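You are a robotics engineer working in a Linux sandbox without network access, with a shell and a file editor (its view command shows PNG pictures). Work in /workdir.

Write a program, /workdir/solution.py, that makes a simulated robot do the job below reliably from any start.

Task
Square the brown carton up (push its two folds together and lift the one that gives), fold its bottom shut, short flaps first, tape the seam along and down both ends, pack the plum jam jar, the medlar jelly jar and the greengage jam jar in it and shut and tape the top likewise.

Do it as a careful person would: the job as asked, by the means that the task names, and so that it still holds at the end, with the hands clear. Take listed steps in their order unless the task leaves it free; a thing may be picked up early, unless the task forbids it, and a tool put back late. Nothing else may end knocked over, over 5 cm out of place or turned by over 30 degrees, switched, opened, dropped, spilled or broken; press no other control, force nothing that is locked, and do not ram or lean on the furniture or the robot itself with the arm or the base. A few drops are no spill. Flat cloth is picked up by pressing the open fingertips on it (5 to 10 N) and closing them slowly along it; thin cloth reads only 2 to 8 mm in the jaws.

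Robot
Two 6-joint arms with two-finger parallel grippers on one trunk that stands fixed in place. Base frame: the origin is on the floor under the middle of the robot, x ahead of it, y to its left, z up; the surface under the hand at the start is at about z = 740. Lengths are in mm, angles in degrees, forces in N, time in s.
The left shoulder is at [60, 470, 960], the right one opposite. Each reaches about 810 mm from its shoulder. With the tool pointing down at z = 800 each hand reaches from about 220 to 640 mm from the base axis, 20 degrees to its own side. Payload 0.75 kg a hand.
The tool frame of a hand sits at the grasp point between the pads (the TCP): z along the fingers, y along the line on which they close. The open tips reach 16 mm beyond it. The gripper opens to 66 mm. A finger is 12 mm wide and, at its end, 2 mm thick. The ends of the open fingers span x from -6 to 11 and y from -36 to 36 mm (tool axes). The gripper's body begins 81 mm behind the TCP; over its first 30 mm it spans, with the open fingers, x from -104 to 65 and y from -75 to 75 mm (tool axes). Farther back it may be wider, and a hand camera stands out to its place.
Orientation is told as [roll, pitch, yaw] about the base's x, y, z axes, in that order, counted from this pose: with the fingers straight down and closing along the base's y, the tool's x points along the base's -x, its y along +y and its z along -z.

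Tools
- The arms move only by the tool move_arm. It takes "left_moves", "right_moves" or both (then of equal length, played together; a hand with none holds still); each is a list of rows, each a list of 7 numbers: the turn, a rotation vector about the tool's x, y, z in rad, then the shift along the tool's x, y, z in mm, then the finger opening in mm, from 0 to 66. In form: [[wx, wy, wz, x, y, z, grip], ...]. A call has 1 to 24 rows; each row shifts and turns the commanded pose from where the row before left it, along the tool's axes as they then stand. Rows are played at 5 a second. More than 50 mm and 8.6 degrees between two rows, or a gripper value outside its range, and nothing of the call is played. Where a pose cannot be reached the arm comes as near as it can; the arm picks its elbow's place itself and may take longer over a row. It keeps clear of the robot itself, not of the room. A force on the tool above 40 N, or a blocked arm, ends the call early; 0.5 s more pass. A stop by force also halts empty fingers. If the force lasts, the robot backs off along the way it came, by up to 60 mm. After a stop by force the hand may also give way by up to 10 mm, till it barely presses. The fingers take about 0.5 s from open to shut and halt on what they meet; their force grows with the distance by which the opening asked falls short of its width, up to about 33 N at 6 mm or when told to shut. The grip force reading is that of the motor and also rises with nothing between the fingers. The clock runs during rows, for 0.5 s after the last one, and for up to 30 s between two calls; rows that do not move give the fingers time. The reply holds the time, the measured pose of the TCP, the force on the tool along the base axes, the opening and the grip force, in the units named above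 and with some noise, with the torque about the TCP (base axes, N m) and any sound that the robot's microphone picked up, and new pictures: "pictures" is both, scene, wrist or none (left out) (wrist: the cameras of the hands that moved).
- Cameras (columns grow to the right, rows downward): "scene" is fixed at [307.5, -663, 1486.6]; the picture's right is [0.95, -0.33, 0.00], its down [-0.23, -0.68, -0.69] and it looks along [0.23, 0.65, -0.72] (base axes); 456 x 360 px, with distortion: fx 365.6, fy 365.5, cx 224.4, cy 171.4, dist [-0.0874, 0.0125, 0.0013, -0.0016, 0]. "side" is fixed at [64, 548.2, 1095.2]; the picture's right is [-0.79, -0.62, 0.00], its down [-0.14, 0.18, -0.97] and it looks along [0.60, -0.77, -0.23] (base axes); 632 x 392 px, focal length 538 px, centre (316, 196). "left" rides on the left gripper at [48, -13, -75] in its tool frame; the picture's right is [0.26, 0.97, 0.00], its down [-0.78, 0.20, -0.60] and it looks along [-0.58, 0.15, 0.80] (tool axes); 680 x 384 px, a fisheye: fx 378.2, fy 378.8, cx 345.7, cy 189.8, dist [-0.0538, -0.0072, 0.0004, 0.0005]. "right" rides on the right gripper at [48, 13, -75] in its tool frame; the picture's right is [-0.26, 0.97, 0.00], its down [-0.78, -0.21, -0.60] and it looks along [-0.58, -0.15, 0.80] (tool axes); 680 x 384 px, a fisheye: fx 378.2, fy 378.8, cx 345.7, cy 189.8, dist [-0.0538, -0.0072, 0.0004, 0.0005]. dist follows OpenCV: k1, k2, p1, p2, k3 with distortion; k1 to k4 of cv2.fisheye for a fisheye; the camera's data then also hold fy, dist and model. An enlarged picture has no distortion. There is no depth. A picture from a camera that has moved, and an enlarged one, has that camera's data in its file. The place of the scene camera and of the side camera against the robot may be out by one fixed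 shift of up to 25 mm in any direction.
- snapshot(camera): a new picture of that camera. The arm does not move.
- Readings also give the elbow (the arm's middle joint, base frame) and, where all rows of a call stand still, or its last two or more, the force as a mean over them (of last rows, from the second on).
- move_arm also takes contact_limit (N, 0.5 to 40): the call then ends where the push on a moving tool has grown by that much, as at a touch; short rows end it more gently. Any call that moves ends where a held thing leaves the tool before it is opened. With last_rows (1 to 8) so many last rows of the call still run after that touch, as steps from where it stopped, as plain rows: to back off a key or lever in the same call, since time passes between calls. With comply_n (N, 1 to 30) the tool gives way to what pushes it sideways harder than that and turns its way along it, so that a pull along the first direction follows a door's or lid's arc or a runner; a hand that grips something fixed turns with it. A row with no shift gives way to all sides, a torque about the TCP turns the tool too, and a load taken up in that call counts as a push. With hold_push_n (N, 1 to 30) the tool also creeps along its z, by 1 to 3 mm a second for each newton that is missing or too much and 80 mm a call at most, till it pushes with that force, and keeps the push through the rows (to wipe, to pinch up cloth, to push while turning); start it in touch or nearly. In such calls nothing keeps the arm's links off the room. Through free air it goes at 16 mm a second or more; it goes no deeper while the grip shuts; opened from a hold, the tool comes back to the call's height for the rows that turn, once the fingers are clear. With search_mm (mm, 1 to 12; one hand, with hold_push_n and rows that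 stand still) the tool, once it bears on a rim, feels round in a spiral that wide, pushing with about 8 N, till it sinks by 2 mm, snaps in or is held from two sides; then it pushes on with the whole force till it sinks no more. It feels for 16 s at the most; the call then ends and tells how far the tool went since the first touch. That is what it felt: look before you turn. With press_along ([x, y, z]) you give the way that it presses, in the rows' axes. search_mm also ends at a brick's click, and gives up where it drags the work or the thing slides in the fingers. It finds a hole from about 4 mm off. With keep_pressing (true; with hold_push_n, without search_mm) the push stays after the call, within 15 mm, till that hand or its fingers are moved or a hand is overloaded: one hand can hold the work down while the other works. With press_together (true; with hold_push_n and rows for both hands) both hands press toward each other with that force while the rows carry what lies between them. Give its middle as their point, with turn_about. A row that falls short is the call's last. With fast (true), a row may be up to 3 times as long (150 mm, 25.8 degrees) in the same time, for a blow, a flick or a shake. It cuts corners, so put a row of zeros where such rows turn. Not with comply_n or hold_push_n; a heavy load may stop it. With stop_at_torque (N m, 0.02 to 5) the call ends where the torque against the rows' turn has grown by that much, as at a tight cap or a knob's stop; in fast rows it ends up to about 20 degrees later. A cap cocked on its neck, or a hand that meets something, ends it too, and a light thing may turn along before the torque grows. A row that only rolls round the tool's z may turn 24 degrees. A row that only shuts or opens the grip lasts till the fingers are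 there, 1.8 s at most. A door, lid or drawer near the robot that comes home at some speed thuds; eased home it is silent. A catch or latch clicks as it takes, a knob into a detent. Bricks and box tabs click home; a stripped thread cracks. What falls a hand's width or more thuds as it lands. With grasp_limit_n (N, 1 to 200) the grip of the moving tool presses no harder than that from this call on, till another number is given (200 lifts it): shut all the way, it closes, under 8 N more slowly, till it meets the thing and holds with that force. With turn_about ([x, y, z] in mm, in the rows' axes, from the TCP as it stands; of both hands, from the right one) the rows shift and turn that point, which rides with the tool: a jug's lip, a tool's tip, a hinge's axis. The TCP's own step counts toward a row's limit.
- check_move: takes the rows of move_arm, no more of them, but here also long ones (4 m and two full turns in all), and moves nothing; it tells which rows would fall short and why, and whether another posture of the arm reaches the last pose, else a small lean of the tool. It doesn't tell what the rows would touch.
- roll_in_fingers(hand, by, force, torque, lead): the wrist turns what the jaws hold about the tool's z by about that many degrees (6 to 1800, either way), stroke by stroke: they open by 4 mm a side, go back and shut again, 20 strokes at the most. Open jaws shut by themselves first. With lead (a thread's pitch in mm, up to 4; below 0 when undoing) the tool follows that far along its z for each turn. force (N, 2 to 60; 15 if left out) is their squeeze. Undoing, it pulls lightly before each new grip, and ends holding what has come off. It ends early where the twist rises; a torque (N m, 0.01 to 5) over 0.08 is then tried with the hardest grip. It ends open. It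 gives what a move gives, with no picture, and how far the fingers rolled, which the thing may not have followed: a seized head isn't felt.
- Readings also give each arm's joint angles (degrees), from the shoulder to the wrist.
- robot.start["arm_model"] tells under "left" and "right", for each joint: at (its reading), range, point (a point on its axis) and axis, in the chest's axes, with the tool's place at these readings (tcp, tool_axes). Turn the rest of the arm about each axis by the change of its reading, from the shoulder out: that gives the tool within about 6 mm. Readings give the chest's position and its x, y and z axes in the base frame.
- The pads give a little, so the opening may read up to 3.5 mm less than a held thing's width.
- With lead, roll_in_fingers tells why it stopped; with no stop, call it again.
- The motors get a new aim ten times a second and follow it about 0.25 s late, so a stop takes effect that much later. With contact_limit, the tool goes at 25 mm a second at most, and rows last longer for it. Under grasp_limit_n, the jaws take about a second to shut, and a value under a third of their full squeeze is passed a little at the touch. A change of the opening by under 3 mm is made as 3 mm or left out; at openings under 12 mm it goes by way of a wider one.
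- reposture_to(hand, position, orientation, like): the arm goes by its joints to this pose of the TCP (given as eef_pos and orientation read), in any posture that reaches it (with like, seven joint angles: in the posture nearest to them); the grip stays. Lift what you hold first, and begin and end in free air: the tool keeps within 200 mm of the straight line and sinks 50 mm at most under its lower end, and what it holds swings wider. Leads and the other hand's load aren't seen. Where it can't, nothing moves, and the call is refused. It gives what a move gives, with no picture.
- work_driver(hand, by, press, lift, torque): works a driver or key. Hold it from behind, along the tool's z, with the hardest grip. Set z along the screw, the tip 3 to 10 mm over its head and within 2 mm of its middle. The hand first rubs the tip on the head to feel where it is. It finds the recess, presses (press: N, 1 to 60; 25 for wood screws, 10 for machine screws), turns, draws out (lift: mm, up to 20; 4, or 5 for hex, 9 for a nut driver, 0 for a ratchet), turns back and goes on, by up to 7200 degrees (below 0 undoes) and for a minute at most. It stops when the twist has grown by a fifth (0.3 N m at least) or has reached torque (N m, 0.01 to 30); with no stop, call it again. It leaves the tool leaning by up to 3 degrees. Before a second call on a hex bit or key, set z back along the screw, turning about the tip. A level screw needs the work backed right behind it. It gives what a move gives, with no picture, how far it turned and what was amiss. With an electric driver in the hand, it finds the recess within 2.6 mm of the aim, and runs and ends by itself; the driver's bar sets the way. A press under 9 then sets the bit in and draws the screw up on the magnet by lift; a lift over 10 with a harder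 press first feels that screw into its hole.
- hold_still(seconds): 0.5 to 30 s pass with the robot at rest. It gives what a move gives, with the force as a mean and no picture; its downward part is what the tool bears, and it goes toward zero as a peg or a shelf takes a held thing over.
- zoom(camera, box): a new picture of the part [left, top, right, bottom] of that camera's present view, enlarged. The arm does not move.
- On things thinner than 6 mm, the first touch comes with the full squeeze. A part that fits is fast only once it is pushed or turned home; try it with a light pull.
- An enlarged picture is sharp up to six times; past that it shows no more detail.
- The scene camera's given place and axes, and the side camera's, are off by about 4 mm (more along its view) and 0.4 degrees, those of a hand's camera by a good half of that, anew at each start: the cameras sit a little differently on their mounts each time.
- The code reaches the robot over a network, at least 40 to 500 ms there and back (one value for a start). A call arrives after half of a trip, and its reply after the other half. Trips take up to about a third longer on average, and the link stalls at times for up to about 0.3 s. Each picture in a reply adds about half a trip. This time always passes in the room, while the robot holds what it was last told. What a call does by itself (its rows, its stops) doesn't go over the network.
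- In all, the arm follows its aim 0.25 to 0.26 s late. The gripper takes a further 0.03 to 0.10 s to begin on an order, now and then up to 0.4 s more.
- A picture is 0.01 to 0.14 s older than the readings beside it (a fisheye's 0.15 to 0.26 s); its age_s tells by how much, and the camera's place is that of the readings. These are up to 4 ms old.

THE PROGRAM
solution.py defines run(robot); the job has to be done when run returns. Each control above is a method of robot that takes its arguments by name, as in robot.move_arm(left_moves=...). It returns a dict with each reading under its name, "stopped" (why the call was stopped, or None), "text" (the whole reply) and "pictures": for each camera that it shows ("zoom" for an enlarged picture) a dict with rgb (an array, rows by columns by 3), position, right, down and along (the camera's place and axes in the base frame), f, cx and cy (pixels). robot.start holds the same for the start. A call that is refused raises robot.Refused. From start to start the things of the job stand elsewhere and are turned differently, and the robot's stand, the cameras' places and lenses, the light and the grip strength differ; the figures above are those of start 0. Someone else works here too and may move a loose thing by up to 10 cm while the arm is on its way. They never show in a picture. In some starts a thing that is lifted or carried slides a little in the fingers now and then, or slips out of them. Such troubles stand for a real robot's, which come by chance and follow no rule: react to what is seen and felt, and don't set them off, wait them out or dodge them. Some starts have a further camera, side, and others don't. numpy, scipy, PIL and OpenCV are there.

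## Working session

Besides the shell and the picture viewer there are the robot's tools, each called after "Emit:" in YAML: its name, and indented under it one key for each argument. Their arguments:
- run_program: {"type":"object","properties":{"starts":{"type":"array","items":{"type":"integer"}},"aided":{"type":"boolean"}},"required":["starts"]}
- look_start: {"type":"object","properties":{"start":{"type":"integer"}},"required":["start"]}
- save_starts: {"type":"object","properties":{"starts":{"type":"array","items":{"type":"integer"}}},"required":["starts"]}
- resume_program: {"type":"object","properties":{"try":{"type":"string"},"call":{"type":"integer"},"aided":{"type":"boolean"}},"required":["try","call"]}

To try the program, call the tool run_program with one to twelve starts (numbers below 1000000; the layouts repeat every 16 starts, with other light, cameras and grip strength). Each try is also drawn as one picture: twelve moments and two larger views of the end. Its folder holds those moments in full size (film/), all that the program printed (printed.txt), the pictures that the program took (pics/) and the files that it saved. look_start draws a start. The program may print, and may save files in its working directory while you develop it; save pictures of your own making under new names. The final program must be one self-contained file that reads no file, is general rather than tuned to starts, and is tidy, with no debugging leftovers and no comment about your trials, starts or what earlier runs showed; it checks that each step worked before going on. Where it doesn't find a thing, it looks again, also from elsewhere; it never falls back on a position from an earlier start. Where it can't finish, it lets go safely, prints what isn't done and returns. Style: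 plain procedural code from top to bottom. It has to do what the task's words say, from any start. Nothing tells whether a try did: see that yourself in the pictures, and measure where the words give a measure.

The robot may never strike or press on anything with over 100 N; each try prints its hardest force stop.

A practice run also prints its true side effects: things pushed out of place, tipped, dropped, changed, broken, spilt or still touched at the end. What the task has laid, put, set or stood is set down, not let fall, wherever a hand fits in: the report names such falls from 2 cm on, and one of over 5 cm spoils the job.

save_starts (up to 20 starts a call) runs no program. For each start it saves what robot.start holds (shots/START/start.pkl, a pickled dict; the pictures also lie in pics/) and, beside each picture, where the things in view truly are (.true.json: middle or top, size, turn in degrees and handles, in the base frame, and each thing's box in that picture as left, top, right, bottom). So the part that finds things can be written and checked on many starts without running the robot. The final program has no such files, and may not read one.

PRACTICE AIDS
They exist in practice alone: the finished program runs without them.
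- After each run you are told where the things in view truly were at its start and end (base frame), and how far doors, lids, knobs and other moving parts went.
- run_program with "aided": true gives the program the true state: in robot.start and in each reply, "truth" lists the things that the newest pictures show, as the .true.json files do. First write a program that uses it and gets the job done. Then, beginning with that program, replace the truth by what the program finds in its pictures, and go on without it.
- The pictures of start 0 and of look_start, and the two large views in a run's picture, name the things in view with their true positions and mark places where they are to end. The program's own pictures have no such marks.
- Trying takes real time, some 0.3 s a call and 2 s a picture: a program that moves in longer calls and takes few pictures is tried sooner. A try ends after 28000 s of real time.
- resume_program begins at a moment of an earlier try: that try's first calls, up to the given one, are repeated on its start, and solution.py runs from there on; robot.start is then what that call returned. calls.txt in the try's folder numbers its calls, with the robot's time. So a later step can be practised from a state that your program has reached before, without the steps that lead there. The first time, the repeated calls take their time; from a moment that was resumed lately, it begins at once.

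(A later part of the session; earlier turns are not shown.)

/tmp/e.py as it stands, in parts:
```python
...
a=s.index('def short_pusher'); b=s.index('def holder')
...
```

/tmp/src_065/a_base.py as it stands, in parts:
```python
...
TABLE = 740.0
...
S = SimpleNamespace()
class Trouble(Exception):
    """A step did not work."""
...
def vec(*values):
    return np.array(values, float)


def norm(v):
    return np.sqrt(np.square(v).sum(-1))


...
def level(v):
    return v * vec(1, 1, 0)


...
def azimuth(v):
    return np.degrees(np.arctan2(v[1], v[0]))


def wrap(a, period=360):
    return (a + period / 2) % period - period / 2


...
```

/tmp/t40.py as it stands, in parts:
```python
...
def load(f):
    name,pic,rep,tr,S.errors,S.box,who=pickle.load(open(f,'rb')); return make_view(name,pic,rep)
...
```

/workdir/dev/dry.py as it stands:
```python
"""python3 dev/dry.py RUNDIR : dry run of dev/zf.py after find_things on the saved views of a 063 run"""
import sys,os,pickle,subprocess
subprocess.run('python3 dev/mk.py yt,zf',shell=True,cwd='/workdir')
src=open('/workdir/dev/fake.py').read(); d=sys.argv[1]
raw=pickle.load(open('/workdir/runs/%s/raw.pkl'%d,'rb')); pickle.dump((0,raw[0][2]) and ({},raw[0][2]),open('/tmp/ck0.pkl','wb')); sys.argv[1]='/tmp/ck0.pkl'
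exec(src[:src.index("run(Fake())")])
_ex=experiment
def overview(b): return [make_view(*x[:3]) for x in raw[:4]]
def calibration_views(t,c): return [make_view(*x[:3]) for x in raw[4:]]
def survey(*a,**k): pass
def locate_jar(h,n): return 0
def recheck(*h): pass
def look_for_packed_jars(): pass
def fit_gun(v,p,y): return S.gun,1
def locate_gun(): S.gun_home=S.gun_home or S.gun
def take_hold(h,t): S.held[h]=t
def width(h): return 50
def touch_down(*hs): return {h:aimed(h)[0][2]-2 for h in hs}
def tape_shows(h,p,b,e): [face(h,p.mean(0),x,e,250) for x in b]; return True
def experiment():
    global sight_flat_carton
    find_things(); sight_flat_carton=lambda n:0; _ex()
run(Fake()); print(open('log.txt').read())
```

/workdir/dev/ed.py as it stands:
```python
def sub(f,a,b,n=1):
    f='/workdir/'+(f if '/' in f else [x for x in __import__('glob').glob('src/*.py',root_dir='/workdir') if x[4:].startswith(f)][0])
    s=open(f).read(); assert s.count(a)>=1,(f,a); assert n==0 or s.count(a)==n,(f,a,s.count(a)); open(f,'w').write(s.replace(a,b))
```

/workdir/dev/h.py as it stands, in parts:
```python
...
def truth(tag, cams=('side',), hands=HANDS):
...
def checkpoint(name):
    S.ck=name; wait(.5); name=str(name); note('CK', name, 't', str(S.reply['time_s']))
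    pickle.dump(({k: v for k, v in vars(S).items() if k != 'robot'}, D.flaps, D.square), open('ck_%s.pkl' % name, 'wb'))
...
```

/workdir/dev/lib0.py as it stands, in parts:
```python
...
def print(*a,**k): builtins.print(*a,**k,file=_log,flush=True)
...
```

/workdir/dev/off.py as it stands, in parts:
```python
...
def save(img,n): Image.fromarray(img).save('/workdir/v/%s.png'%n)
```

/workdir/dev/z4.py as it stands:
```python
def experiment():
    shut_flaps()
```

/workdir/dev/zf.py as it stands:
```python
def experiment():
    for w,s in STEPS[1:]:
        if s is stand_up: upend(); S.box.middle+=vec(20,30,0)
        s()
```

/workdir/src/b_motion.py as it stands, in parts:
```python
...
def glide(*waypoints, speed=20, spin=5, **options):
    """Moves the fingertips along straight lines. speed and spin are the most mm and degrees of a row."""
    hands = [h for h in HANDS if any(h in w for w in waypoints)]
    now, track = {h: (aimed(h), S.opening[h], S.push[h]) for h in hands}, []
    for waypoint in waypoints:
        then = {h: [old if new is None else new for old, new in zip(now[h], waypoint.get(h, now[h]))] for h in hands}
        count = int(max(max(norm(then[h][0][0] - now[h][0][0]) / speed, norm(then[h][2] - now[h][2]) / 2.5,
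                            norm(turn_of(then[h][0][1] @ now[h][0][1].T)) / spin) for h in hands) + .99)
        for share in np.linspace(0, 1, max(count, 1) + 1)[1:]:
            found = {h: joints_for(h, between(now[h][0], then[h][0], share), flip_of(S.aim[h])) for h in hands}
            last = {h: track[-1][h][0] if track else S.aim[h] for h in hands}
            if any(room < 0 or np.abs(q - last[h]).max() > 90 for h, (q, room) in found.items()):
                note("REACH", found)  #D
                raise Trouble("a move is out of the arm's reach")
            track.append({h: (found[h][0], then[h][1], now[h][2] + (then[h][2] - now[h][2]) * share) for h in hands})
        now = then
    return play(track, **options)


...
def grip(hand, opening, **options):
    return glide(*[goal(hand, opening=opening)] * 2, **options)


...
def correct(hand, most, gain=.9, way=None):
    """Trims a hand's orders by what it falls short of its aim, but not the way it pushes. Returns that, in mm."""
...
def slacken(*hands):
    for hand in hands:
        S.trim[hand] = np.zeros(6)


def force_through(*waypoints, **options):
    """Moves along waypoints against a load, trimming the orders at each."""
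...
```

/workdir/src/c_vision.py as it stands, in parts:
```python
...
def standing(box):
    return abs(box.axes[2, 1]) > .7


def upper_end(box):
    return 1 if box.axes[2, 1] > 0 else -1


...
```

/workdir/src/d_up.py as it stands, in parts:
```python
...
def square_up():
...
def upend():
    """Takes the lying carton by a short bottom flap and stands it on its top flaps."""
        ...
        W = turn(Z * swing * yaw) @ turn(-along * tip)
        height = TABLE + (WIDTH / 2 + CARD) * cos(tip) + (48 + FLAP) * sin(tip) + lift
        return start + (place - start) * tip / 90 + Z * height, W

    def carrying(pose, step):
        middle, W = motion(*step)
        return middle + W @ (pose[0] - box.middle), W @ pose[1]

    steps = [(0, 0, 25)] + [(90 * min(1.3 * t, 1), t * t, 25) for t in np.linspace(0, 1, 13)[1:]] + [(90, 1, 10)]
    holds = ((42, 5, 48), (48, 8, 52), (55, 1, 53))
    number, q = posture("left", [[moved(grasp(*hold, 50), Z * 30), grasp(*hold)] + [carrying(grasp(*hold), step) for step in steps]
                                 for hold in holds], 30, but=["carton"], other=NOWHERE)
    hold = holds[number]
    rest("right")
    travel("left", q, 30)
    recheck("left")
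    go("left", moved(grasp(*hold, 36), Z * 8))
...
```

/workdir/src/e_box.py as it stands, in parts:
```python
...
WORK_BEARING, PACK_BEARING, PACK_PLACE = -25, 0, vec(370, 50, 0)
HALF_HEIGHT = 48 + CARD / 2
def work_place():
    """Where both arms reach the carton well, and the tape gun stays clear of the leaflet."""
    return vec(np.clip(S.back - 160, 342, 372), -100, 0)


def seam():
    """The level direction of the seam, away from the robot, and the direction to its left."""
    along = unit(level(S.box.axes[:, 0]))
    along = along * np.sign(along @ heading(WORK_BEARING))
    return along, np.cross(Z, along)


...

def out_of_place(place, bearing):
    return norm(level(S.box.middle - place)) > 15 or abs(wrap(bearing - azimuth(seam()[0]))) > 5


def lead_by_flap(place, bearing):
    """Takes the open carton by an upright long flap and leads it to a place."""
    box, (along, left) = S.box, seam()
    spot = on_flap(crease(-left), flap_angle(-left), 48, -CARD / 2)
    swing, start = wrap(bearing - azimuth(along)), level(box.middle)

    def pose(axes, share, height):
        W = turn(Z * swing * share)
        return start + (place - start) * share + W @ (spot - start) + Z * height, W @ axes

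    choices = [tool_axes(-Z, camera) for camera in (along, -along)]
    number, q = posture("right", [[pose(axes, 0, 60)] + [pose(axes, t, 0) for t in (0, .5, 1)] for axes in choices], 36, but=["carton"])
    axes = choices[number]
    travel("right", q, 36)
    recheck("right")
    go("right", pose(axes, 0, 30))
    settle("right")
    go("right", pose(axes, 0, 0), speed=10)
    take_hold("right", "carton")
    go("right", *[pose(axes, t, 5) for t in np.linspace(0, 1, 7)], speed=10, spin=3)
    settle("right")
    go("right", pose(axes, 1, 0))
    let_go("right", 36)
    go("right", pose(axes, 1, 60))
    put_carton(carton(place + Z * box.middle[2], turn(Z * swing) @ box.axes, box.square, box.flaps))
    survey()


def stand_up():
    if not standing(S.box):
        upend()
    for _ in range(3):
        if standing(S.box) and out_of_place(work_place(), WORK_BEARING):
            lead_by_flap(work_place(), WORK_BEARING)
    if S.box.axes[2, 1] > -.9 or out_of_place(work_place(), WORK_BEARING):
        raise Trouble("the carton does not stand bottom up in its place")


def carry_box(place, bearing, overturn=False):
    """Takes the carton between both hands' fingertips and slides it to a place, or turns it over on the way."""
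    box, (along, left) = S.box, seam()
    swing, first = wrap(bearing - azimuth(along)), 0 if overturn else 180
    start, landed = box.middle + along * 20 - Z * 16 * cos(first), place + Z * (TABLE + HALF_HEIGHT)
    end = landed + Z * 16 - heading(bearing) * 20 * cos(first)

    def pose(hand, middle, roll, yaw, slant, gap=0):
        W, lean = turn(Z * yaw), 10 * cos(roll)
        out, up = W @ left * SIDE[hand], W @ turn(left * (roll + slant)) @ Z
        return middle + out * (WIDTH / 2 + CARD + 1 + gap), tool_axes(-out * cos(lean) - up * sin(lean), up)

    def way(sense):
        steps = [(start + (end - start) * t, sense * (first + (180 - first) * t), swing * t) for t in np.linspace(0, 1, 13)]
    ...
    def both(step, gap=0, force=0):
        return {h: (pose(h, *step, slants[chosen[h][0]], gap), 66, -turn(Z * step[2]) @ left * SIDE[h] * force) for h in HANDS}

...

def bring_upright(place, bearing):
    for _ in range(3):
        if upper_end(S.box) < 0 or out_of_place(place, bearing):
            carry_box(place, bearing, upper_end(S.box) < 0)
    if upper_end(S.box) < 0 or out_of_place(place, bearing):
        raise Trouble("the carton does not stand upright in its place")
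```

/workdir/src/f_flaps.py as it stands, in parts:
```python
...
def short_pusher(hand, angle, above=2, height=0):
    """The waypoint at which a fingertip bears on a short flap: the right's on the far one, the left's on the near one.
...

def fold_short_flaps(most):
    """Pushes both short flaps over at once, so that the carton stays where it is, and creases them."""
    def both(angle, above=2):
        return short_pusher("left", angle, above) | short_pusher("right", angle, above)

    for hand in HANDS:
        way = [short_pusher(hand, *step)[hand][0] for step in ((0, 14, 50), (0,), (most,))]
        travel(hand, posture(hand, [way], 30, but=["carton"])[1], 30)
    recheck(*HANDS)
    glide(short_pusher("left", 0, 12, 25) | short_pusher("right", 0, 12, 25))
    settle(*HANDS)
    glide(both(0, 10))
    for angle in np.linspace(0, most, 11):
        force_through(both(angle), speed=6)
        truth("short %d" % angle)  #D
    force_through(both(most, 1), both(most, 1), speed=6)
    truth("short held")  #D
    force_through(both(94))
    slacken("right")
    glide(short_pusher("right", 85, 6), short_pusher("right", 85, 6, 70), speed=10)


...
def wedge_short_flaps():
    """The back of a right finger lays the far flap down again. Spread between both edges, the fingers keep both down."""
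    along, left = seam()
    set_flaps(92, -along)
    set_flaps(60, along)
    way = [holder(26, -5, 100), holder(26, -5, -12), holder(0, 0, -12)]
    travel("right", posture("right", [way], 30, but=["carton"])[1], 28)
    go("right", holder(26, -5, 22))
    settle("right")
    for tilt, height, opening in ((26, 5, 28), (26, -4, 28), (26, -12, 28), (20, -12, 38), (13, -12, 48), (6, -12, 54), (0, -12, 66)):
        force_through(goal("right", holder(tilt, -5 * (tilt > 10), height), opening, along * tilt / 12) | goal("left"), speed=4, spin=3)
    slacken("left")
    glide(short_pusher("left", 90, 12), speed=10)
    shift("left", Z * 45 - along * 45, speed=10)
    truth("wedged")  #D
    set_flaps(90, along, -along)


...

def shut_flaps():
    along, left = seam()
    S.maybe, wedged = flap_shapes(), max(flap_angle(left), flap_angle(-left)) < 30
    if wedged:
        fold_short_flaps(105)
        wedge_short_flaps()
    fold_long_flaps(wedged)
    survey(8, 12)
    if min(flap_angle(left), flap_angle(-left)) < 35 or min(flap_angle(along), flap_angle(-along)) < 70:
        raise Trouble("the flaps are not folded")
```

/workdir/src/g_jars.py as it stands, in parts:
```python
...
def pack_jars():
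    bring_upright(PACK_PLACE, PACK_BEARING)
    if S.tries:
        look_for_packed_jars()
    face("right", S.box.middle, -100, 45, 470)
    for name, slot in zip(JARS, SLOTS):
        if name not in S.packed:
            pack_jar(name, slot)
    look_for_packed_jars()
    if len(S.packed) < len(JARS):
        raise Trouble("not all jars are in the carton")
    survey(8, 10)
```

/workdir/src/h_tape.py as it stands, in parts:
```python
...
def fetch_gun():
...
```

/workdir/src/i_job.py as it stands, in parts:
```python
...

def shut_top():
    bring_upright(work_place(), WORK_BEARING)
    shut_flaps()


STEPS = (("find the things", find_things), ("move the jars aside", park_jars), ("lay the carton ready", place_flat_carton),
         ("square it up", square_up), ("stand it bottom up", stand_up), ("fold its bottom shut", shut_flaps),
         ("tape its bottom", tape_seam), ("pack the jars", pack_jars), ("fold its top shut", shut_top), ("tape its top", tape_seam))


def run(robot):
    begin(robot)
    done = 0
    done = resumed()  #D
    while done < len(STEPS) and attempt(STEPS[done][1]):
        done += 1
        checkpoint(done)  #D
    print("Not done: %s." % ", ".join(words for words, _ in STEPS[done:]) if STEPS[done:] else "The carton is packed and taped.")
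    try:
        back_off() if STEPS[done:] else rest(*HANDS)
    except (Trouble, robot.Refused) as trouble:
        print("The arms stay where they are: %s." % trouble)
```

```bash
cd /workdir; ls runs/067_start0/*.png | tr '\n' ' '; cat dev/mont.py; python3 - <<'E'
from PIL import Image
import glob
fs=[f for f in sorted(glob.glob('/workdir/runs/067_start0/*.png')) if 'short held' in f or 'wedged' in f or 'left long' in f]
ims=[Image.open(f).crop((170,60,520,340)).resize((525,420)) for f in fs]
W=Image.new('RGB',(525*len(ims),420))
for i,m in enumerate(ims): W.paste(m,(525*i,0))
W.save('/workdir/v/a.png')
E
```

```text
runs/067_start0/03_short 0.png runs/067_start0/04_short 10.png runs/067_start0/05_short 21.png runs/067_start0/06_short 31.png runs/067_start0/07_short 42.png runs/067_start0/08_short 52.png runs/067_start0/09_short 63.png runs/067_start0/10_short 73.png runs/067_start0/11_short 84.png runs/067_start0/12_short 94.png runs/067_start0/13_short 105.png runs/067_start0/14_short held.png runs/067_start0/15_wedged.png runs/067_start0/16_left long.png runs/067_start0/17_right long.png runs/067_start0/film.png import sys,glob
from PIL import Image, ImageDraw
# usage: mont.py cols scale files...
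cols=int(sys.argv[1]); sc=float(sys.argv[2]); fs=sys.argv[3:]
ims=[Image.open(f).convert('RGB') for f in fs]
ims=[i.resize((int(i.width*sc),int(i.height*sc)),Image.LANCZOS) for i in ims]
w=max(i.width for i in ims); h=max(i.height for i in ims)
M=Image.new('RGB',(w*cols,h*((len(ims)+cols-1)//cols)))
for k,i in enumerate(ims):
    d=ImageDraw.Draw(i); t=fs[k].split('/')[-1][:-4]; d.rectangle([0,0,6*len(t)+4,12],fill='black'); d.text((2,0),t,fill='yellow'); M.paste(i,((k%cols)*w,(k//cols)*h))
M.save('/workdir/v/a.png')
```

View /workdir/v/a.png

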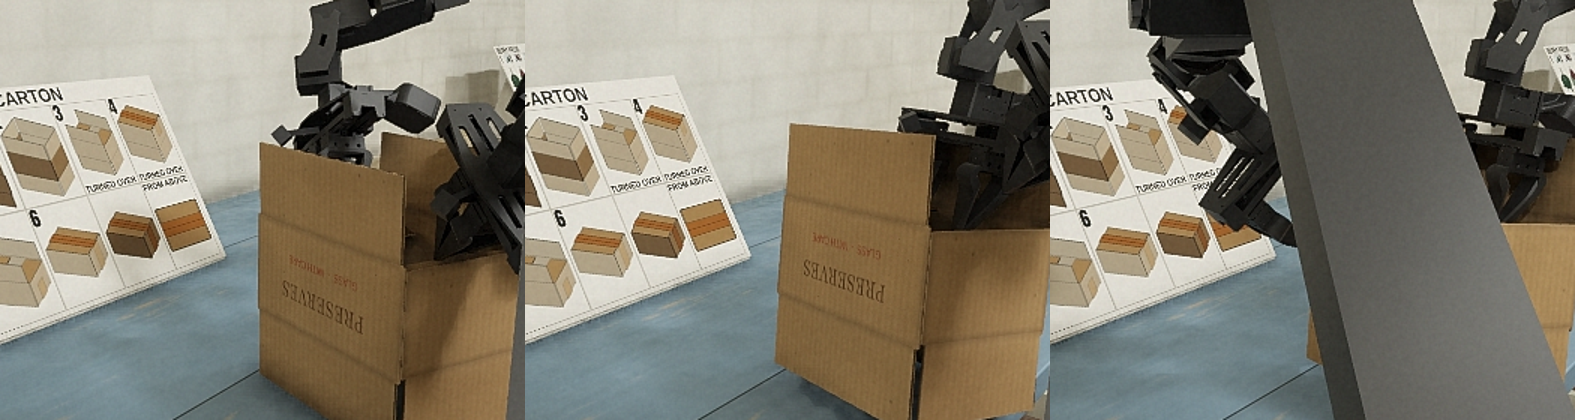

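```bash
cd /workdir
cat > /tmp/e.py <<'E'
exec(open('/workdir/dev/ed.py').read())
sub('f_','''    for angle in np.linspace(0, most, 11):
        force_through(both(angle), speed=6)
        truth("short %d" % angle)  #D
    force_through(both(most, 1), both(most, 1), speed=6)
    truth("short held")  #D
    force_through(both(94))
    slacken("right")
    glide(short_pusher("right", 85, 6), short_pusher("right", 85, 6, 70), speed=10)
''','''    force_through(*map(both, np.linspace(0, 105, 11)), both(105), speed=6)
    truth("short held")  #D
    slacken("right")
    force_through(both(88), both(88))
    truth("short eased")  #D
    glide(short_pusher("right", 88, 2, 75), speed=10)
''')
sub('f_','def fold_short_flaps(most):','def fold_short_flaps():')
sub('f_','(0,), (most,))]','(0,), (105,))]')
sub('f_','fold_short_flaps(105)','fold_short_flaps()')
sub('f_','''    def both(angle, above=2):
        return short_pusher("left", angle, above) | short_pusher("right", angle, above)''','''    def both(*step):
        return short_pusher("left", *step) | short_pusher("right", *step)''')
sub('f_','glide(short_pusher("left", 0, 12, 25) | short_pusher("right", 0, 12, 25))','glide(both(0, 12, 25))')
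sub('f_','(20, -12, 38), (13, -12, 48), (6, -12, 54), (0, -12, 66)):','(20, -12, 37), (13, -12, 45), (6, -12, 49), (0, -12, 53)):')
sub('f_','''    slacken("left")
    glide(short_pusher("left", 90, 12), speed=10)
''','''        truth("wedge %d %d" % (tilt, height))  #D
    grip("right", min(width("right") + 3, 53))
    slacken("left")
    glide(short_pusher("left", 88, 12), speed=10)
''')
sub('b_','''    for waypoint in waypoints:
        if not glide(waypoint, **options):
            return False
        for hand in waypoint:
            correct(hand, vec(7, 3, 3, 4, 6, 4), .7)
    return True
''','''    for waypoint in waypoints:
        if not glide(waypoint, **options):
            raise Trouble("a hand is blocked")
        for hand in waypoint:
            correct(hand, vec(7, 3, 3, 4, 6, 4), .7)
''')
s=open('/workdir/src/e_box.py').read()
a=s.index('def stand_up'); b=s.index('def carry_box'); s=s[:a]+s[b:]
a=s.index('def bring_upright')
s=s[:a]+'''def stand_at(place, bearing, end):
    """Sees to it that the carton stands at a place with its top (end 1) or its bottom (end -1) up."""
    for _ in range(5):
        tube = max(S.box.flaps.values(), default=0) < 35
        if not standing(S.box) and tube:
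            square_up()
            upend()
        elif not standing(S.box):
            break
        elif upper_end(S.box) != end:
            carry_box(place, bearing, True)
        elif norm(level(S.box.middle - place)) < 15 and abs(wrap(bearing - azimuth(seam()[0]))) < 7:
            return
        else:
            (lead_by_flap if tube else carry_box)(place, bearing)
    raise Trouble("the carton does not stand as it should")
'''
a=s.index('def out_of_place'); b=s.index('def lead_by_flap'); s=s[:a]+s[b:]
s=s.replace('place + Z * (TABLE + HALF_HEIGHT)\n','place + Z * (TABLE + HALF_HEIGHT if overturn else box.middle[2])\n')
open('/workdir/src/e_box.py','w').write(s)
sub('f_','''def shut_flaps():
''','''def shut_flaps(end):
    stand_at(work_place(), WORK_BEARING, end)
''')
sub('g_','bring_upright(PACK_PLACE, PACK_BEARING)','stand_at(PACK_PLACE, PACK_BEARING, 1)')
sub('h_','''    for _ in range(3):
        fetch_gun()''','''    for _ in range(3):
        stand_at(work_place(), WORK_BEARING, upper_end(S.box))
        fetch_gun()''')
s=open('/workdir/src/i_job.py').read()
a=s.index('def shut_top'); b=s.index('def run(')
s=s[:a]+'''STEPS = (("find the things", find_things), ("move the jars aside", park_jars), ("lay the carton ready", place_flat_carton),
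         ("square it up", square_up), ("stand it bottom up", lambda: stand_at(work_place(), WORK_BEARING, -1)),
         ("fold its bottom shut", lambda: shut_flaps(-1)), ("tape its bottom", tape_seam), ("pack the jars", pack_jars),
         ("fold its top shut", lambda: shut_flaps(1)), ("tape its top", tape_seam))


'''+s[b:]
open('/workdir/src/i_job.py','w').write(s)
sub('d_up','steps = [(0, 0, 25)] + [(90 * min(1.3 * t, 1), t * t, 25) for t in np.linspace(0, 1, 13)[1:]] + [(90, 1, 10)]',
 'steps = [(90 * min(1.3 * t, 1), t * t, 25 + 20 * min(2 * t, 1)) for t in np.linspace(0, 1, 13)] + [(90, 1, 25)]')
sub('dev/zf.py',"if s is stand_up: upend(); S.box.middle+=vec(20,30,0)","if w=='stand it bottom up': upend(); S.box.middle+=vec(20,30,0)\n        if w=='tape its bottom': S.box.middle+=vec(-10,-25,0)")
sub('dev/z4.py','shut_flaps()','shut_flaps(-1); checkpoint(6); carry_box(work_place()+Y*20,-20); stand_at(work_place(),WORK_BEARING,-1)')
E
python3 /tmp/e.py; sed -i 's/^def take_hold(h,t)/def touch_down0(): pass\ndef take_hold(h,t)/' dev/dry.py; bash dev/dr.sh; python3 dev/mk.py yt,z4 runs/066_start0/ck_5.pkl
```

```text
== 0
      1 posture left 24 2 (21 44 118 -63 -74 -1.4)
      1 posture left 20 0 (46 42 63 40 48 121)
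      1 posture left 18.5 0 (46 39 55 -145 -58 -52)
== 6
      1 posture right 10.1 0 (25 13.9 88 40 45 -60)
      1 posture right 1.4 0 (-6.8 17 89 2.4 72 168)
      1 posture right 1.3 0 (-6.8 17 89 2.4 72 168)
      1 posture left 20 0 (50 37 72 35 44 122)
      1 posture left 18.7 0 (50 34 65 -150 -53 -50)
      1 HIT r fixed:-2 glide(both((end, *last)), both((end + Z * 5, *last), 30), sp
== 13
      1 posture right 25 0 (-8.6 2.2 110 2.9 66 -170)
      1 posture right 24 0 (28 49 23 32 114 156)
      1 posture left 24 2 (21 44 118 -66 -73 -3.8)
      1 posture left 20 0 (47 41 64 37 49 118)
      1 posture left 18.5 0 (46 39 56 -147 -57 -55)
== 14
      1 posture left 24 2 (21 44 118 -63 -72 -0.91)
      1 posture left 20 0 (46 41 64 40 50 121)
      1 posture left 18.5 0 (46 38 56 -145 -56 -52)
resume 066_start0 ['329']
```

Emit:
resume_program:
  try: "066_start0"
  call: 329
  aided: true

```text
start 0: the program ran to its end; ended at 758 s after 167 calls; force stops 0; side effects: none; picture: runs/068_start0/film.png
truly, at the start (base frame, mm): brown carton middle [497.0, -119.0, 742.0], turned -86.0 degrees; plum jam jar middle [435.0, 91.0, 772.0], turned 158.0 degrees; brown carton inside top [455.0, -122.0, 813.0], turned -86.0 degrees; medlar jelly jar middle [532.0, 63.0, 772.0], turned 121.0 degrees; greengage jam jar middle [642.0, 91.0, 772.0], turned 161.0 degrees; brown carton left bottom flap middle [415.0, -94.0, 748.0], turned to 0.0 degrees (shut 90.0, open 0.0); brown carton front bottom flap middle [413.0, -125.0, 742.0], turned to 0.0 degrees (shut 90.0, open 0.0); brown carton back bottom flap middle [423.0, -264.0, 751.0], turned to 0.0 degrees (shut 90.0, open 0.0); brown carton left wall middle [495.0, -89.0, 748.0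], turned to 2.0 degrees (shut 90.0, open 0.0); brown carton right bottom flap middle [429.0, -294.0, 744.0], turned to -0.0 degrees (shut 90.0, open 0.0); brown carton back wall middle [507.0, -258.0, 751.0], turned to 178.0 degrees (shut 90.0, open 0.0); brown carton right wall middle [509.0, -288.0, 744.0], turned to 2.0 degrees (shut 90.0, open 0.0); brown carton left top flap middle [574.0, -83.0, 748.0], turned to 0.0 degrees (shut 90.0, open 0.0); brown carton front top flap middle [580.0, -112.0, 742.0], turned to 0.0 degrees (shut 90.0, open 0.0); brown carton back top flap middle [591.0, -252.0, 751.0], turned to 0.0 degrees (shut 90.0, open 0.0)
truly, at the end (base frame, mm): brown carton middle [340.0, -164.0, 859.0], turned -26.0 degrees; plum jam jar middle [597.0, 398.0, 772.0], turned -157.0 degrees; medlar jelly jar middle [506.0, 397.0, 772.0], turned 151.0 degrees; greengage jam jar middle [550.0, 319.0, 772.0], turned -94.0 degrees; brown carton front bottom flap middle [351.0, -140.0, 931.0], turned to 48.0 degrees (shut 90.0, open 0.0); brown carton back bottom flap middle [395.0, -62.0, 929.0], turned to 52.0 degrees (shut 90.0, open 0.0); brown carton left bottom flap middle [313.0, -73.0, 904.0], turned to 88.6 degrees (shut 90.0, open 0.0); brown carton right bottom flap middle [434.0, -127.0, 904.0], turned to 88.7 degrees (shut 90.0, open 0.0); brown carton back wall middle [408.0, -37.0, 859.0], turned to 92.8 degrees (shut 90.0, open 0.0); brown carton left wall middle [282.0, -56.0, 859.0], turned to 87.2 degrees (shut 90.0, open 0.0); brown carton right wall middle [466.0, -144.0, 859.0], turned to 87.2 degrees (shut 90.0, open 0.0); brown carton front top flap middle [340.0, -162.0, 775.0], turned to 2.0 degrees (shut 90.0, open 0.0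); brown carton back top flap middle [408.0, -37.0, 775.0], turned to 0.0 degrees (shut 90.0, open 0.0); brown carton left top flap middle [282.0, -56.0, 779.0], turned to -0.1 degrees (shut 90.0, open 0.0); brown carton right top flap middle [465.0, -144.0, 779.0], turned to 0.0 degrees (shut 90.0, open 0.0)
truly, parts that move: brown carton left bottom flap turns from 90 (shut) to 0 (open) degrees: 0 at the start, 0 to 102.6 on the way, 88.6 at the end; brown carton front bottom flap turns from 90 (shut) to 0 (open) degrees: 0 at the start, -1.9 to 90.3 on the way, 48 at the end; brown carton back bottom flap turns from 90 (shut) to 0 (open) degrees: 0 at the start, -1.6 to 90.4 on the way, 52 at the end; brown carton left wall turns from 90 (shut) to 0 (open) degrees: 2 at the start, 2 to 90 on the way, 87.2 at the end; brown carton right bottom flap turns from 90 (shut) to 0 (open) degrees: -0 at the start, -0 to 104.6 on the way, 88.7 at the end; brown carton back wall turns from 90 (shut) to 0 (open) degrees: 178 at the start, 90 to 178 on the way, 92.8 at the end; brown carton right wall turns from 90 (shut) to 0 (open) degrees: 2 at the start, 2 to 90 on the way, 87.2 at the end; brown carton left top flap turns from 90 (shut) to 0 (open) degrees: 0 at the start, -0.1 to 0 on the way, -0.1 at the end
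```

```bash
cd /workdir; cut -c1-170 $(ls -d runs/* | tail -1)/log.txt
```

```text
recheck fold_short_flaps 0.81 2.7
short held C (366 -98 859) yaw -21 up (0 -0 -57) sq 87 lb:103 rb:105 L (2 1 -0) (3 -2 4) 0 R (-2 2 0) (-8 -1 2) 0
short eased C (365 -99 859) yaw -21 up (-0 -0 -57) sq 87 lb:92 rb:84 L (-7 -2 -4) (0 -0 -1) 0 R (-1 -1 2) (0 -0 2) 0
posture right 19.2 0 (38 29 59 27 105 156)
wedge 26 5 C (375 -101 859) yaw -22 up (0 0 -57) sq 89 lb:83 rb:69 L (1 -1 2) (4 -8 1) 0 R (0 0 2) (-2 2 4) 27
wedge 26 -4 C (377 -100 859) yaw -22 up (-0 -0 -57) sq 90 lb:88 rb:77 L (0 3 -2) (2 -2 1) 0 R (-1 2 1) (-2 2 4) 27
wedge 26 -12 C (380 -105 859) yaw -22 up (-0 -0 -57) sq 90 lb:78 rb:85 L (2 -2 6) (-0 4 0) 0 R (2 -1 1) (-0 3 3) 28
wedge 20 -12 C (385 -110 859) yaw -24 up (-0 -0 -57) sq 89 lb:80 rb:87 L (-3 -2 1) (1 -4 6) 0 R (8 -6 -3) (6 4 1) 35
wedge 13 -12 C (383 -111 859) yaw -25 up (0 -0 -57) sq 89 lb:80 rb:90 L (-4 -2 1) (-0 1 5) 0 R (12 -8 -0) (8 4 1) 42
wedge 6 -12 C (384 -110 859) yaw -25 up (0 -0 -57) sq 88 lb:80 rb:85 L (-3 -1 1) (-2 4 3) 0 R (13 -4 5) (6 0 6) 43
wedge 0 -12 C (385 -110 859) yaw -25 up (-0 -0 -57) sq 88 lb:79 rb:78 L (-3 -1 2) (-3 7 4) 0 R (16 -4 10) (4 -2 13) 45
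wedged C (369 -104 859) yaw -25 up (0 -0 -57) sq 88 lb:88 rb:88 L (1 1 -6) (2 -7 0) 0 R (-2 1 -1) (3 -0 6) 41
left long C (363 -106 859) yaw -24 up (-0 0 -57) sq 88 lb:92 bb:90 rb:92 ft:4 L (-3 -3 -3) (4 6 10) 66 R (-7 -1 -6) (-2 -6 10) 41
right long C (364 -101 859) yaw -26 up (0 -0 -57) sq 87 lb:90 fb:90 bb:90 rb:90 bt:5 L (1 1 -1) (7 -1 2) 66 R (0 1 1) (0 -3 10) 0
survey 0.91 C (356 -105 858) yaw -23 up (0 0 -57) sq 88 fb:48 bb:52 lb:89 rb:89
  is C (357 -104 859) yaw -23 up (0 0 -57) sq 88 lb:88 fb:48 bb:52 rb:88
CK 6 t 653.9
recheck carry_box 0.88 2.7
carried C (372 -83 859) yaw -20 up (0 -0 -57) sq 87 lb:88 fb:48 bb:52 rb:89 bt:6 L (-1 -3 2) (6 10 4) 66 R (-1 -2 1) (-6 -13 4) 66
survey 0.91 C (372 -81 858) yaw -19.7 up (0 -0 -57) sq 88 fb:48 bb:52 lb:88 rb:89
  is C (374 -81 859) yaw -20 up (-0 0 -57) sq 87 lb:88 fb:48 bb:52 rb:89
recheck carry_box 0.96 2.6
carried C (374 -100 859) yaw -25 up (-0 0 -57) sq 87 lb:89 fb:48 bb:52 rb:89 ft:6 L (-1 0 3) (-3 16 6) 66 R (0 1 1) (-4 -11 7) 66
survey 0.92 C (372 -101 856) yaw -25 up (-0 0 -57) sq 86 fb:48 bb:52 lb:88 rb:89
  is C (374 -100 859) yaw -26 up (0 0 -57) sq 87 lb:89 fb:48 bb:52 rb:89
```

```bash
cd /workdir
sed -i '/truth("wedge %d/d;/truth("short eased")/d' src/f_flaps.py; sed -n 176,410p src/c_vision.py; cat dev/lib.py dev/vm.py
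```

```text
    return view


def sample(image, uv):
    uv = np.atleast_3d(uv.astype(np.float32)) if uv.ndim == 3 else uv[None].astype(np.float32)
    return cv2.remap(image, uv[..., 0], uv[..., 1], cv2.INTER_LINEAR).squeeze()


# ---------------------------------------------------------------- searching the table

def ring(middle, radius, count=10):
    return np.array([middle + heading(360 * k / count) * radius for k in range(count)])


def row(start, end, count=6):
    return np.linspace(start, end, count)


def rectangle(a, b):
    return np.vstack([row(vec(-a, s * b, 0), vec(a, s * b, 0), 9) for s in (1, -1)] + [
        row(vec(s * a, -b, 0), vec(s * a, b, 0), 7) for s in (1, -1)])


# What a thing looks like from above: a tone, a height, whether it shows or not, and points in the thing's frame.
GUN_MARKS = [("red", 780, 1, row(vec(-35, -19, 0), vec(-140, -19, 0))), ("red", 794, 1, ring(vec(34, 7, 0), 24)),
             ("red", 780, -1, np.vstack([row(vec(-45, v, 0), vec(-140, v, 0)) for v in (-54, 16)])),
             ("orange", 794, 1, ring(vec(34, 7, 0), 45))]
LEAFLET_MARKS = [("white", 740, -1, row(vec(-12, -200, 0), vec(-12, 200, 0), 20)),
                 ("white", 750, 1, row(vec(5, -200, 0), vec(5, 200, 0), 20)),
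                 ("white", 770, 1, np.array([(15, v, 0) for v in (-203, 203)])),
                 ("white", 770, -1, np.array([(15, v, 0) for v in (-222, 222)]))]


def jar_marks(name, floor=0):
    lid = TABLE + floor + JAR_HEIGHT
    return [(JARS[name], lid, sign, ring(STILL, radius, 14)) for sign, radius in ((1, 9), (1, 19), (-1, 33))] + [
        ("other", TABLE, 1, ring(STILL, 18)), ("brown", TABLE, -1, ring(STILL, 50))]


def carton_marks(box):
    """The marks of a carton that lies or stands as the given one does."""
    axes = turn(Z * azimuth(box.axes[:, 0]))
    reach = np.array([np.abs((middle - box.middle) @ axes) + np.abs(axes.T @ own) @ half for middle, own, half in panels(box)])
    half, top = reach.max(0)[:2], box.middle[2] + reach[::3, 2].max()
    return [("brown", z, sign, rectangle(*half - 15 * sign)) for z in (TABLE + 8, top - 3) for sign in (1, -1)]


def shows(views, tone, points):
    """From 1 where the views show a tone at the points to -1 where they do not; 0 where none sees them."""
    total, weight = 0, .15
    for view in views:
        uv = project(view, points)
        seen = sample(view.clear, uv) * (first_hit(view.position, points, [DECK], -12) > 1)
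        total, weight = total + seen * (2 * sample(view.tones[tone], uv) - 1), weight + seen
    return total / weight


def search(views, marks, middle, reach, yaws=(0,), step=4):
    """The place within reach of a point and the yaw at which a thing's marks fit best, and how well, up to 1."""
    margin, count = int(max(norm(mark[3]).max() for mark in marks) / step) + 2, int(reach / step)
    line = np.arange(-count - margin, count + margin + 1) * step
    grid = level(middle) + line[:, None, None] * X + line[:, None] * Y
    maps = {(tone, z): shows(views, tone, grid + Z * z).astype(np.float32) for tone, z, _, _ in marks}
    best, size = (-1, None, None), 2 * count + 1
    for yaw in yaws:
        score = 0
        for tone, z, sign, points in marks:
            cells = np.round(points @ turn(Z * yaw).T / step).astype(int) + margin
            score = score + sign * sum(maps[tone, z][i:i + size, j:j + size] for i, j, _ in cells) / len(cells) / len(marks)
        i, j = np.unravel_index(cv2.blur(score, (3, 3)).argmax(), score.shape)
        best = max(best, (score[i, j], grid[i + margin, j + margin], yaw), key=lambda b: b[0])
    return best[1], best[2], best[0]


# ---------------------------------------------------------------- fitting outlines

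def first_hit(eye, points, blocks, shrink=0.0):
    """The share of the way from the eye to each point at which a block is first met."""
    first = np.full(points.shape[:-1], np.inf)
    for middle, axes, half in blocks:
        start, way = (eye - middle) @ axes, (points - eye) @ axes + 1e-9
        a, b = (shrink - half - start) / way, (half - shrink - start) / way
        enter, leave = np.minimum(a, b).max(-1), np.maximum(a, b).min(-1)
        first = np.where((enter < leave) & (enter > 0), np.minimum(first, enter), first)
    return first


def block_points(blocks, index, local):
    middles, axes = (np.array([b[k] for b in blocks])[index] for k in (0, 1))
    return middles + np.einsum("nij,nj->ni", axes, local)


def outline(eye, blocks, spacing=9):
    """Points on the blocks' visible outlines: block, place and outward way in its axes, and whether
    only background lies beyond."""
    index, local, outward = [], [], []
    for i, (middle, axes, half) in enumerate(blocks):
        seen_from = (eye - middle) @ axes
        for k in np.flatnonzero(half > 5):
            u, v = (k + 1) % 3, (k + 2) % 3
            for su, sv in ((1, 1), (1, -1), (-1, 1), (-1, -1)):
                if (su * seen_from[u] > half[u]) == (sv * seen_from[v] > half[v]):
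                    continue
                n = int(2 * half[k] / spacing)
                p = np.zeros((n, 3))
                p[:, k], p[:, u], p[:, v] = ((np.arange(n) + .5) / n * 2 - 1) * half[k], su * half[u], sv * half[v]
                way = unit(np.cross(p - seen_from, np.eye(3)[k]))
                index += [i] * n
                local.append(p)
                outward.append(way * np.sign(way[:, u] * su + way[:, v] * sv)[:, None])
    index, local, outward = np.array(index), np.vstack(local), np.vstack(outward)
    points = block_points(blocks, index, local)
    distance = norm(points - eye)
    near, far = (block_points(blocks, index, local + d * outward) for d in (2.5, 6))
    beyond = first_hit(eye, near, blocks)
    keep = (first_hit(eye, points, blocks, .3) > 1 - 2 / distance) & (beyond > 1 + 8 / distance)
    keep &= first_hit(eye, points, [DECK], -12) > 1
    return index[keep], local[keep], outward[keep], (np.isinf(beyond) & np.isinf(first_hit(eye, far, blocks)))[keep]


def silhouette(eye, shapes, spacing=4):
    """The same for convex solids, each as if it stood alone."""
    rows = []
    for i, (origin, axes, points, _) in enumerate(shapes):
        hull = ConvexHull(np.vstack([(eye - origin) @ axes, points]))
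        for corners, plane in zip(hull.simplices, hull.equations):
            if 0 in corners:
                a, b = hull.points[corners[corners > 0]]
                n = int(norm(b - a) / spacing + .75)
                rows += [(i, a + (b - a) * (k + .5) / n, plane[:3], True) for k in range(n)]
    return map(np.array, zip(*rows))


def edge_evidence(view, model, x, scale):
    """Across each outline point, how much each place looks like that edge; and how the points move with x."""
    camera, blocks = model(x)
    plain = len(blocks[0]) == 3
    index, local, outward, rim = (outline if plain else silhouette)(camera.position, blocks)
    tones = np.array(["brown" if plain else b[3] for b in blocks])[index]

    def pixels(values, offset=0):
        camera, blocks = model(values)
        return project(camera, block_points(blocks, index, local + offset))

    uv = pixels(x)
    normal = unit(pixels(x, outward) - uv)
    slopes = np.stack([((pixels(x + .1 * e) - uv) * normal).sum(1) / .1 for e in np.eye(len(x))], 1)
    width = int(np.clip(scale / 2, 2, 8))
    reach = int(2.5 * scale + width + 1)
    across = np.arange(-reach, reach + 1.0)
    grid = uv[:, None] + across[:, None] * normal[:, None]

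    def profile(image):
        return sum(sample(image, grid + k * normal[:, None, ::-1] * [1, -1]) for k in (-3, 0, 3)) / 3

    def fall(image, w):
        return cv2.filter2D(profile(image), -1, np.r_[np.ones(w), 0, -np.ones(w)][None] / w)

    clear = cv2.erode((profile(view.clear) > .99).astype(np.uint8), np.ones((1, 2 * width + 1), np.uint8))
    inner = .4 * ramp(np.abs(fall(view.light, 2)), 0, .25) ** 2 * (scale < 8)
    outer = sum(ramp(fall(view.tones[tone], width), 0, 1) ** 2 * (tones == tone)[:, None] for tone in set(tones))
    evidence = (np.where(rim[:, None], outer, inner) if plain else outer + 5 * inner * (scale < 5)) * clear
    return evidence, across, slopes, rim & (clear[:, reach] > 0)


def fit_outline(views, model, spread, scales):
    """Finds the values x, around zero by spread, for which model(view, x) = (camera, blocks) fits the views.

    Returns x, its covariance and the share of the silhouette that was found.
    """
    x, prior = np.zeros(len(spread)), np.diag(1 / np.square(spread))
    for scale in scales:
        found = [edge_evidence(v, lambda values: model(v, values), x, scale) for v in views]
        evidence, slopes, rim = (np.concatenate([f[k] for f in found]) for k in (0, 2, 3))
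        across, step = found[0][1], np.zeros(len(x))
        for _ in range(4):
            likely = evidence * np.exp(-.5 * ((across - (slopes @ step)[:, None]) / scale) ** 2)
            weight = likely.max(1) / (likely.max(1) + .1) / (scale * scale + 1) / 4
            information = slopes.T * weight @ slopes + prior
            step = np.linalg.solve(information, slopes.T * weight @ (likely @ across / (likely.sum(1) + 1e-9)) - prior @ x)
        x = x + step
    return x, np.linalg.inv(information), (likely.max(1)[rim] > .15).sum() / max(rim.sum(), 25)


def fingertips(view):
    """Where the corners of the open fingertips should lie in a hand's view."""
    p, R = true_pose(view.hand, view.joints[view.hand], view.errors)
    return project(view, p + np.array([(6, 33.2, 0), (6, -33.2, 0)]) @ R.T)


def find_fingertips(views):
    """Where they do lie. The fingers stand still in the views of a hand, while the room moves."""
    light = np.sort([cv2.GaussianBlur(v.rgb.max(2).astype(np.float32), (0, 0), .7) for v in views], 0)[2:].mean(0)
    corners = []
    for slant, corner in zip((.35, -.35), fingertips(views[0])):
        left, top = (corner - 45).astype(int)
        window = light[top:top + 110, left:left + 90]
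        labels = cv2.connectedComponents((window < np.percentile(window, [10, 75]).mean()).astype(np.uint8))[1]
        rows, columns = np.nonzero(labels == np.bincount(labels[labels > 0]).argmax())
        height = rows + slant * columns
        highest = height < height.min() + 1.5
        corners.append((left + columns[highest].mean(), top + rows[highest].mean()))
    return np.array(corners)


def calibrate(views, place):
    """Finds the arms' errors and the flat carton's place (x, y, yaw) from hand views of it."""
    spread = np.array([[1, 1, 1, 3, 3, 3], [2.5, 2.5, 2.5, .3, .3, .3], [2.3, 2.3, 2.3, .3, .3, .3]])
    slack = np.diag(np.square([.7, .7, .7, .15, .15, .15]))
    own = {h: [v for v in views if v.hand == h] for h in HANDS}
    tips = {h: find_fingertips(own[h]) for h in HANDS}
    for doubt, scales in ((4, (32, 24, 16, 10, 6, 4, 2.5)), (1.5, (10, 6, 4, 2.5, 1.5)), (1, (4, 2.5, 1.5, 1.5))):
        blocks, start, sightings = brown_part(flat_carton(*place)), place, []
        for view in map(placed, views):
            d, covariance, share = fit_outline([view], lambda v, x: (nudged(v, x), blocks), doubt * vec(4, 4, 4, 1, 1, 1), scales)
            if share > .6:
                sightings.append((view, nudged(view, d), np.linalg.inv(np.linalg.cholesky(covariance + slack))))

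        def misfit(x):
            errors, W = dict(zip(HANDS, x[3:].reshape(2, 3, 6) * spread)), turn(Z * (x[2] - start[2]))
            rows = [x[3:]] + [(fingertips(placed(own[h][0], errors[h])) - tips[h]).ravel() / 1.5 for h in HANDS]
            for view, seen, whiten in sightings:
                camera = placed(view, errors[view.hand])
                position = W.T @ (camera.position - vec(*x[:2], 0)) + vec(*start[:2], 0)
                rows.append(whiten @ np.r_[position - seen.position, turn_of(W.T @ camera.axes @ seen.axes.T)])
            return np.concatenate(rows)

        best = least_squares(misfit, np.r_[place, np.ravel([S.errors[h] / spread for h in HANDS])], loss="soft_l1", f_scale=2, max_nfev=12)
        place, S.errors = best.x[:3], dict(zip(HANDS, best.x[3:].reshape(2, 3, 6) * spread))
    agree = [s[0].hand for s, r in zip(sightings, norm(best.fun[44:].reshape(-1, 6))) if r < 5]
    return place, min(agree.count(h) for h in HANDS)

import glob,pickle,sys
exec(''.join(open(f).read() for f in sorted(glob.glob('/workdir/src/[a-y]_*.py'))))
def note(*a): pass
from PIL import Image
np.set_printoptions(precision=1,suppress=True,linewidth=150)
S.errors={h:np.zeros((3,6)) for h in HANDS}; S.load={h:np.zeros((0,4)) for h in HANDS}; S.things={}
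def refresh(v):
    "recompute the colour measures of an old view"
    import inspect
    pic=dict(rgb=v.rgb,position=v.position,right=v.axes[:,0],down=v.axes[:,1],along=v.axes[:,2],f=1,cx=0,cy=0)
    rep=pickle.load(open('/workdir/shots/0/start.pkl','rb')); w=make_view('scene',pic,rep); v.tones=w.tones; v.light=w.light; return v
"""python3 dev/vm.py RUN caller cols scale [first last] : montage of saved views by caller -> v/a.png"""
import sys,glob,pickle,numpy as np
from PIL import Image
d,who,cols,sc=sys.argv[1],sys.argv[2],int(sys.argv[3]),float(sys.argv[4]); ims=[]
exec(open('/workdir/dev/lib.py').read())
for f in sorted(glob.glob('/workdir/runs/%s/v*.pkl'%d)):
    x=pickle.load(open(f,'rb'))
    if x[-1] in who.split(',') or f[-7:-4] in who.split(','): ims.append(x[1]['rgb']); print(f[-8:],x[0],x[2]['time_s'],end='; ')
if len(sys.argv)>5: ims=ims[int(sys.argv[5]):int(sys.argv[6])]
w,h=int(680*sc),int(384*sc); M=Image.new('RGB',(w*cols,h*((len(ims)+cols-1)//cols)))
for i,im in enumerate(ims): M.paste(Image.fromarray(im).resize((w,h),Image.LANCZOS),(i%cols*w,i//cols*h))
M.save('/workdir/v/a.png')
```

```bash
cd /workdir; python3 dev/vm.py 066_start9 locate_jar 3 0.8 5 11; python3 - <<'E'
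import pickle,glob
for f in sorted(glob.glob('/workdir/runs/066_start9/v*.pkl'))[-6:-4]:
    x=pickle.load(open(f,'rb')); print([t for t in x[3] if 'green' in t['name']])
E
```

```text
v017.pkl left 124.8; v020.pkl left 168.6; v021.pkl left 172.9; v022.pkl left 178.3; v023.pkl left 202.3; v024.pkl right 230.7; v025.pkl left 259.6; v028.pkl left 306.0; v029.pkl left 310.2; v030.pkl left 313.4; v031.pkl left 317.2; v034.pkl left 348.5; v035.pkl left 352.7; v036.pkl left 355.8; v037.pkl left 359.8; v040.pkl left 390.8; v041.pkl left 395.0; v042.pkl left 398.2; v043.pkl left 402.1; [{'name': 'greengage jam jar', 'centre': [543.0, 168.0, 765.0], 'size': [51.0, 51.0, 64.0], 'yaw': 125.0, 'tilt': 90, 'foot_top_z': [736.0, 795.0]}]
[{'name': 'greengage jam jar', 'centre': [543.0, 168.0, 765.0], 'size': [51.0, 51.0, 64.0], 'yaw': 125.0, 'tilt': 90, 'foot_top_z': [736.0, 795.0]}]
```

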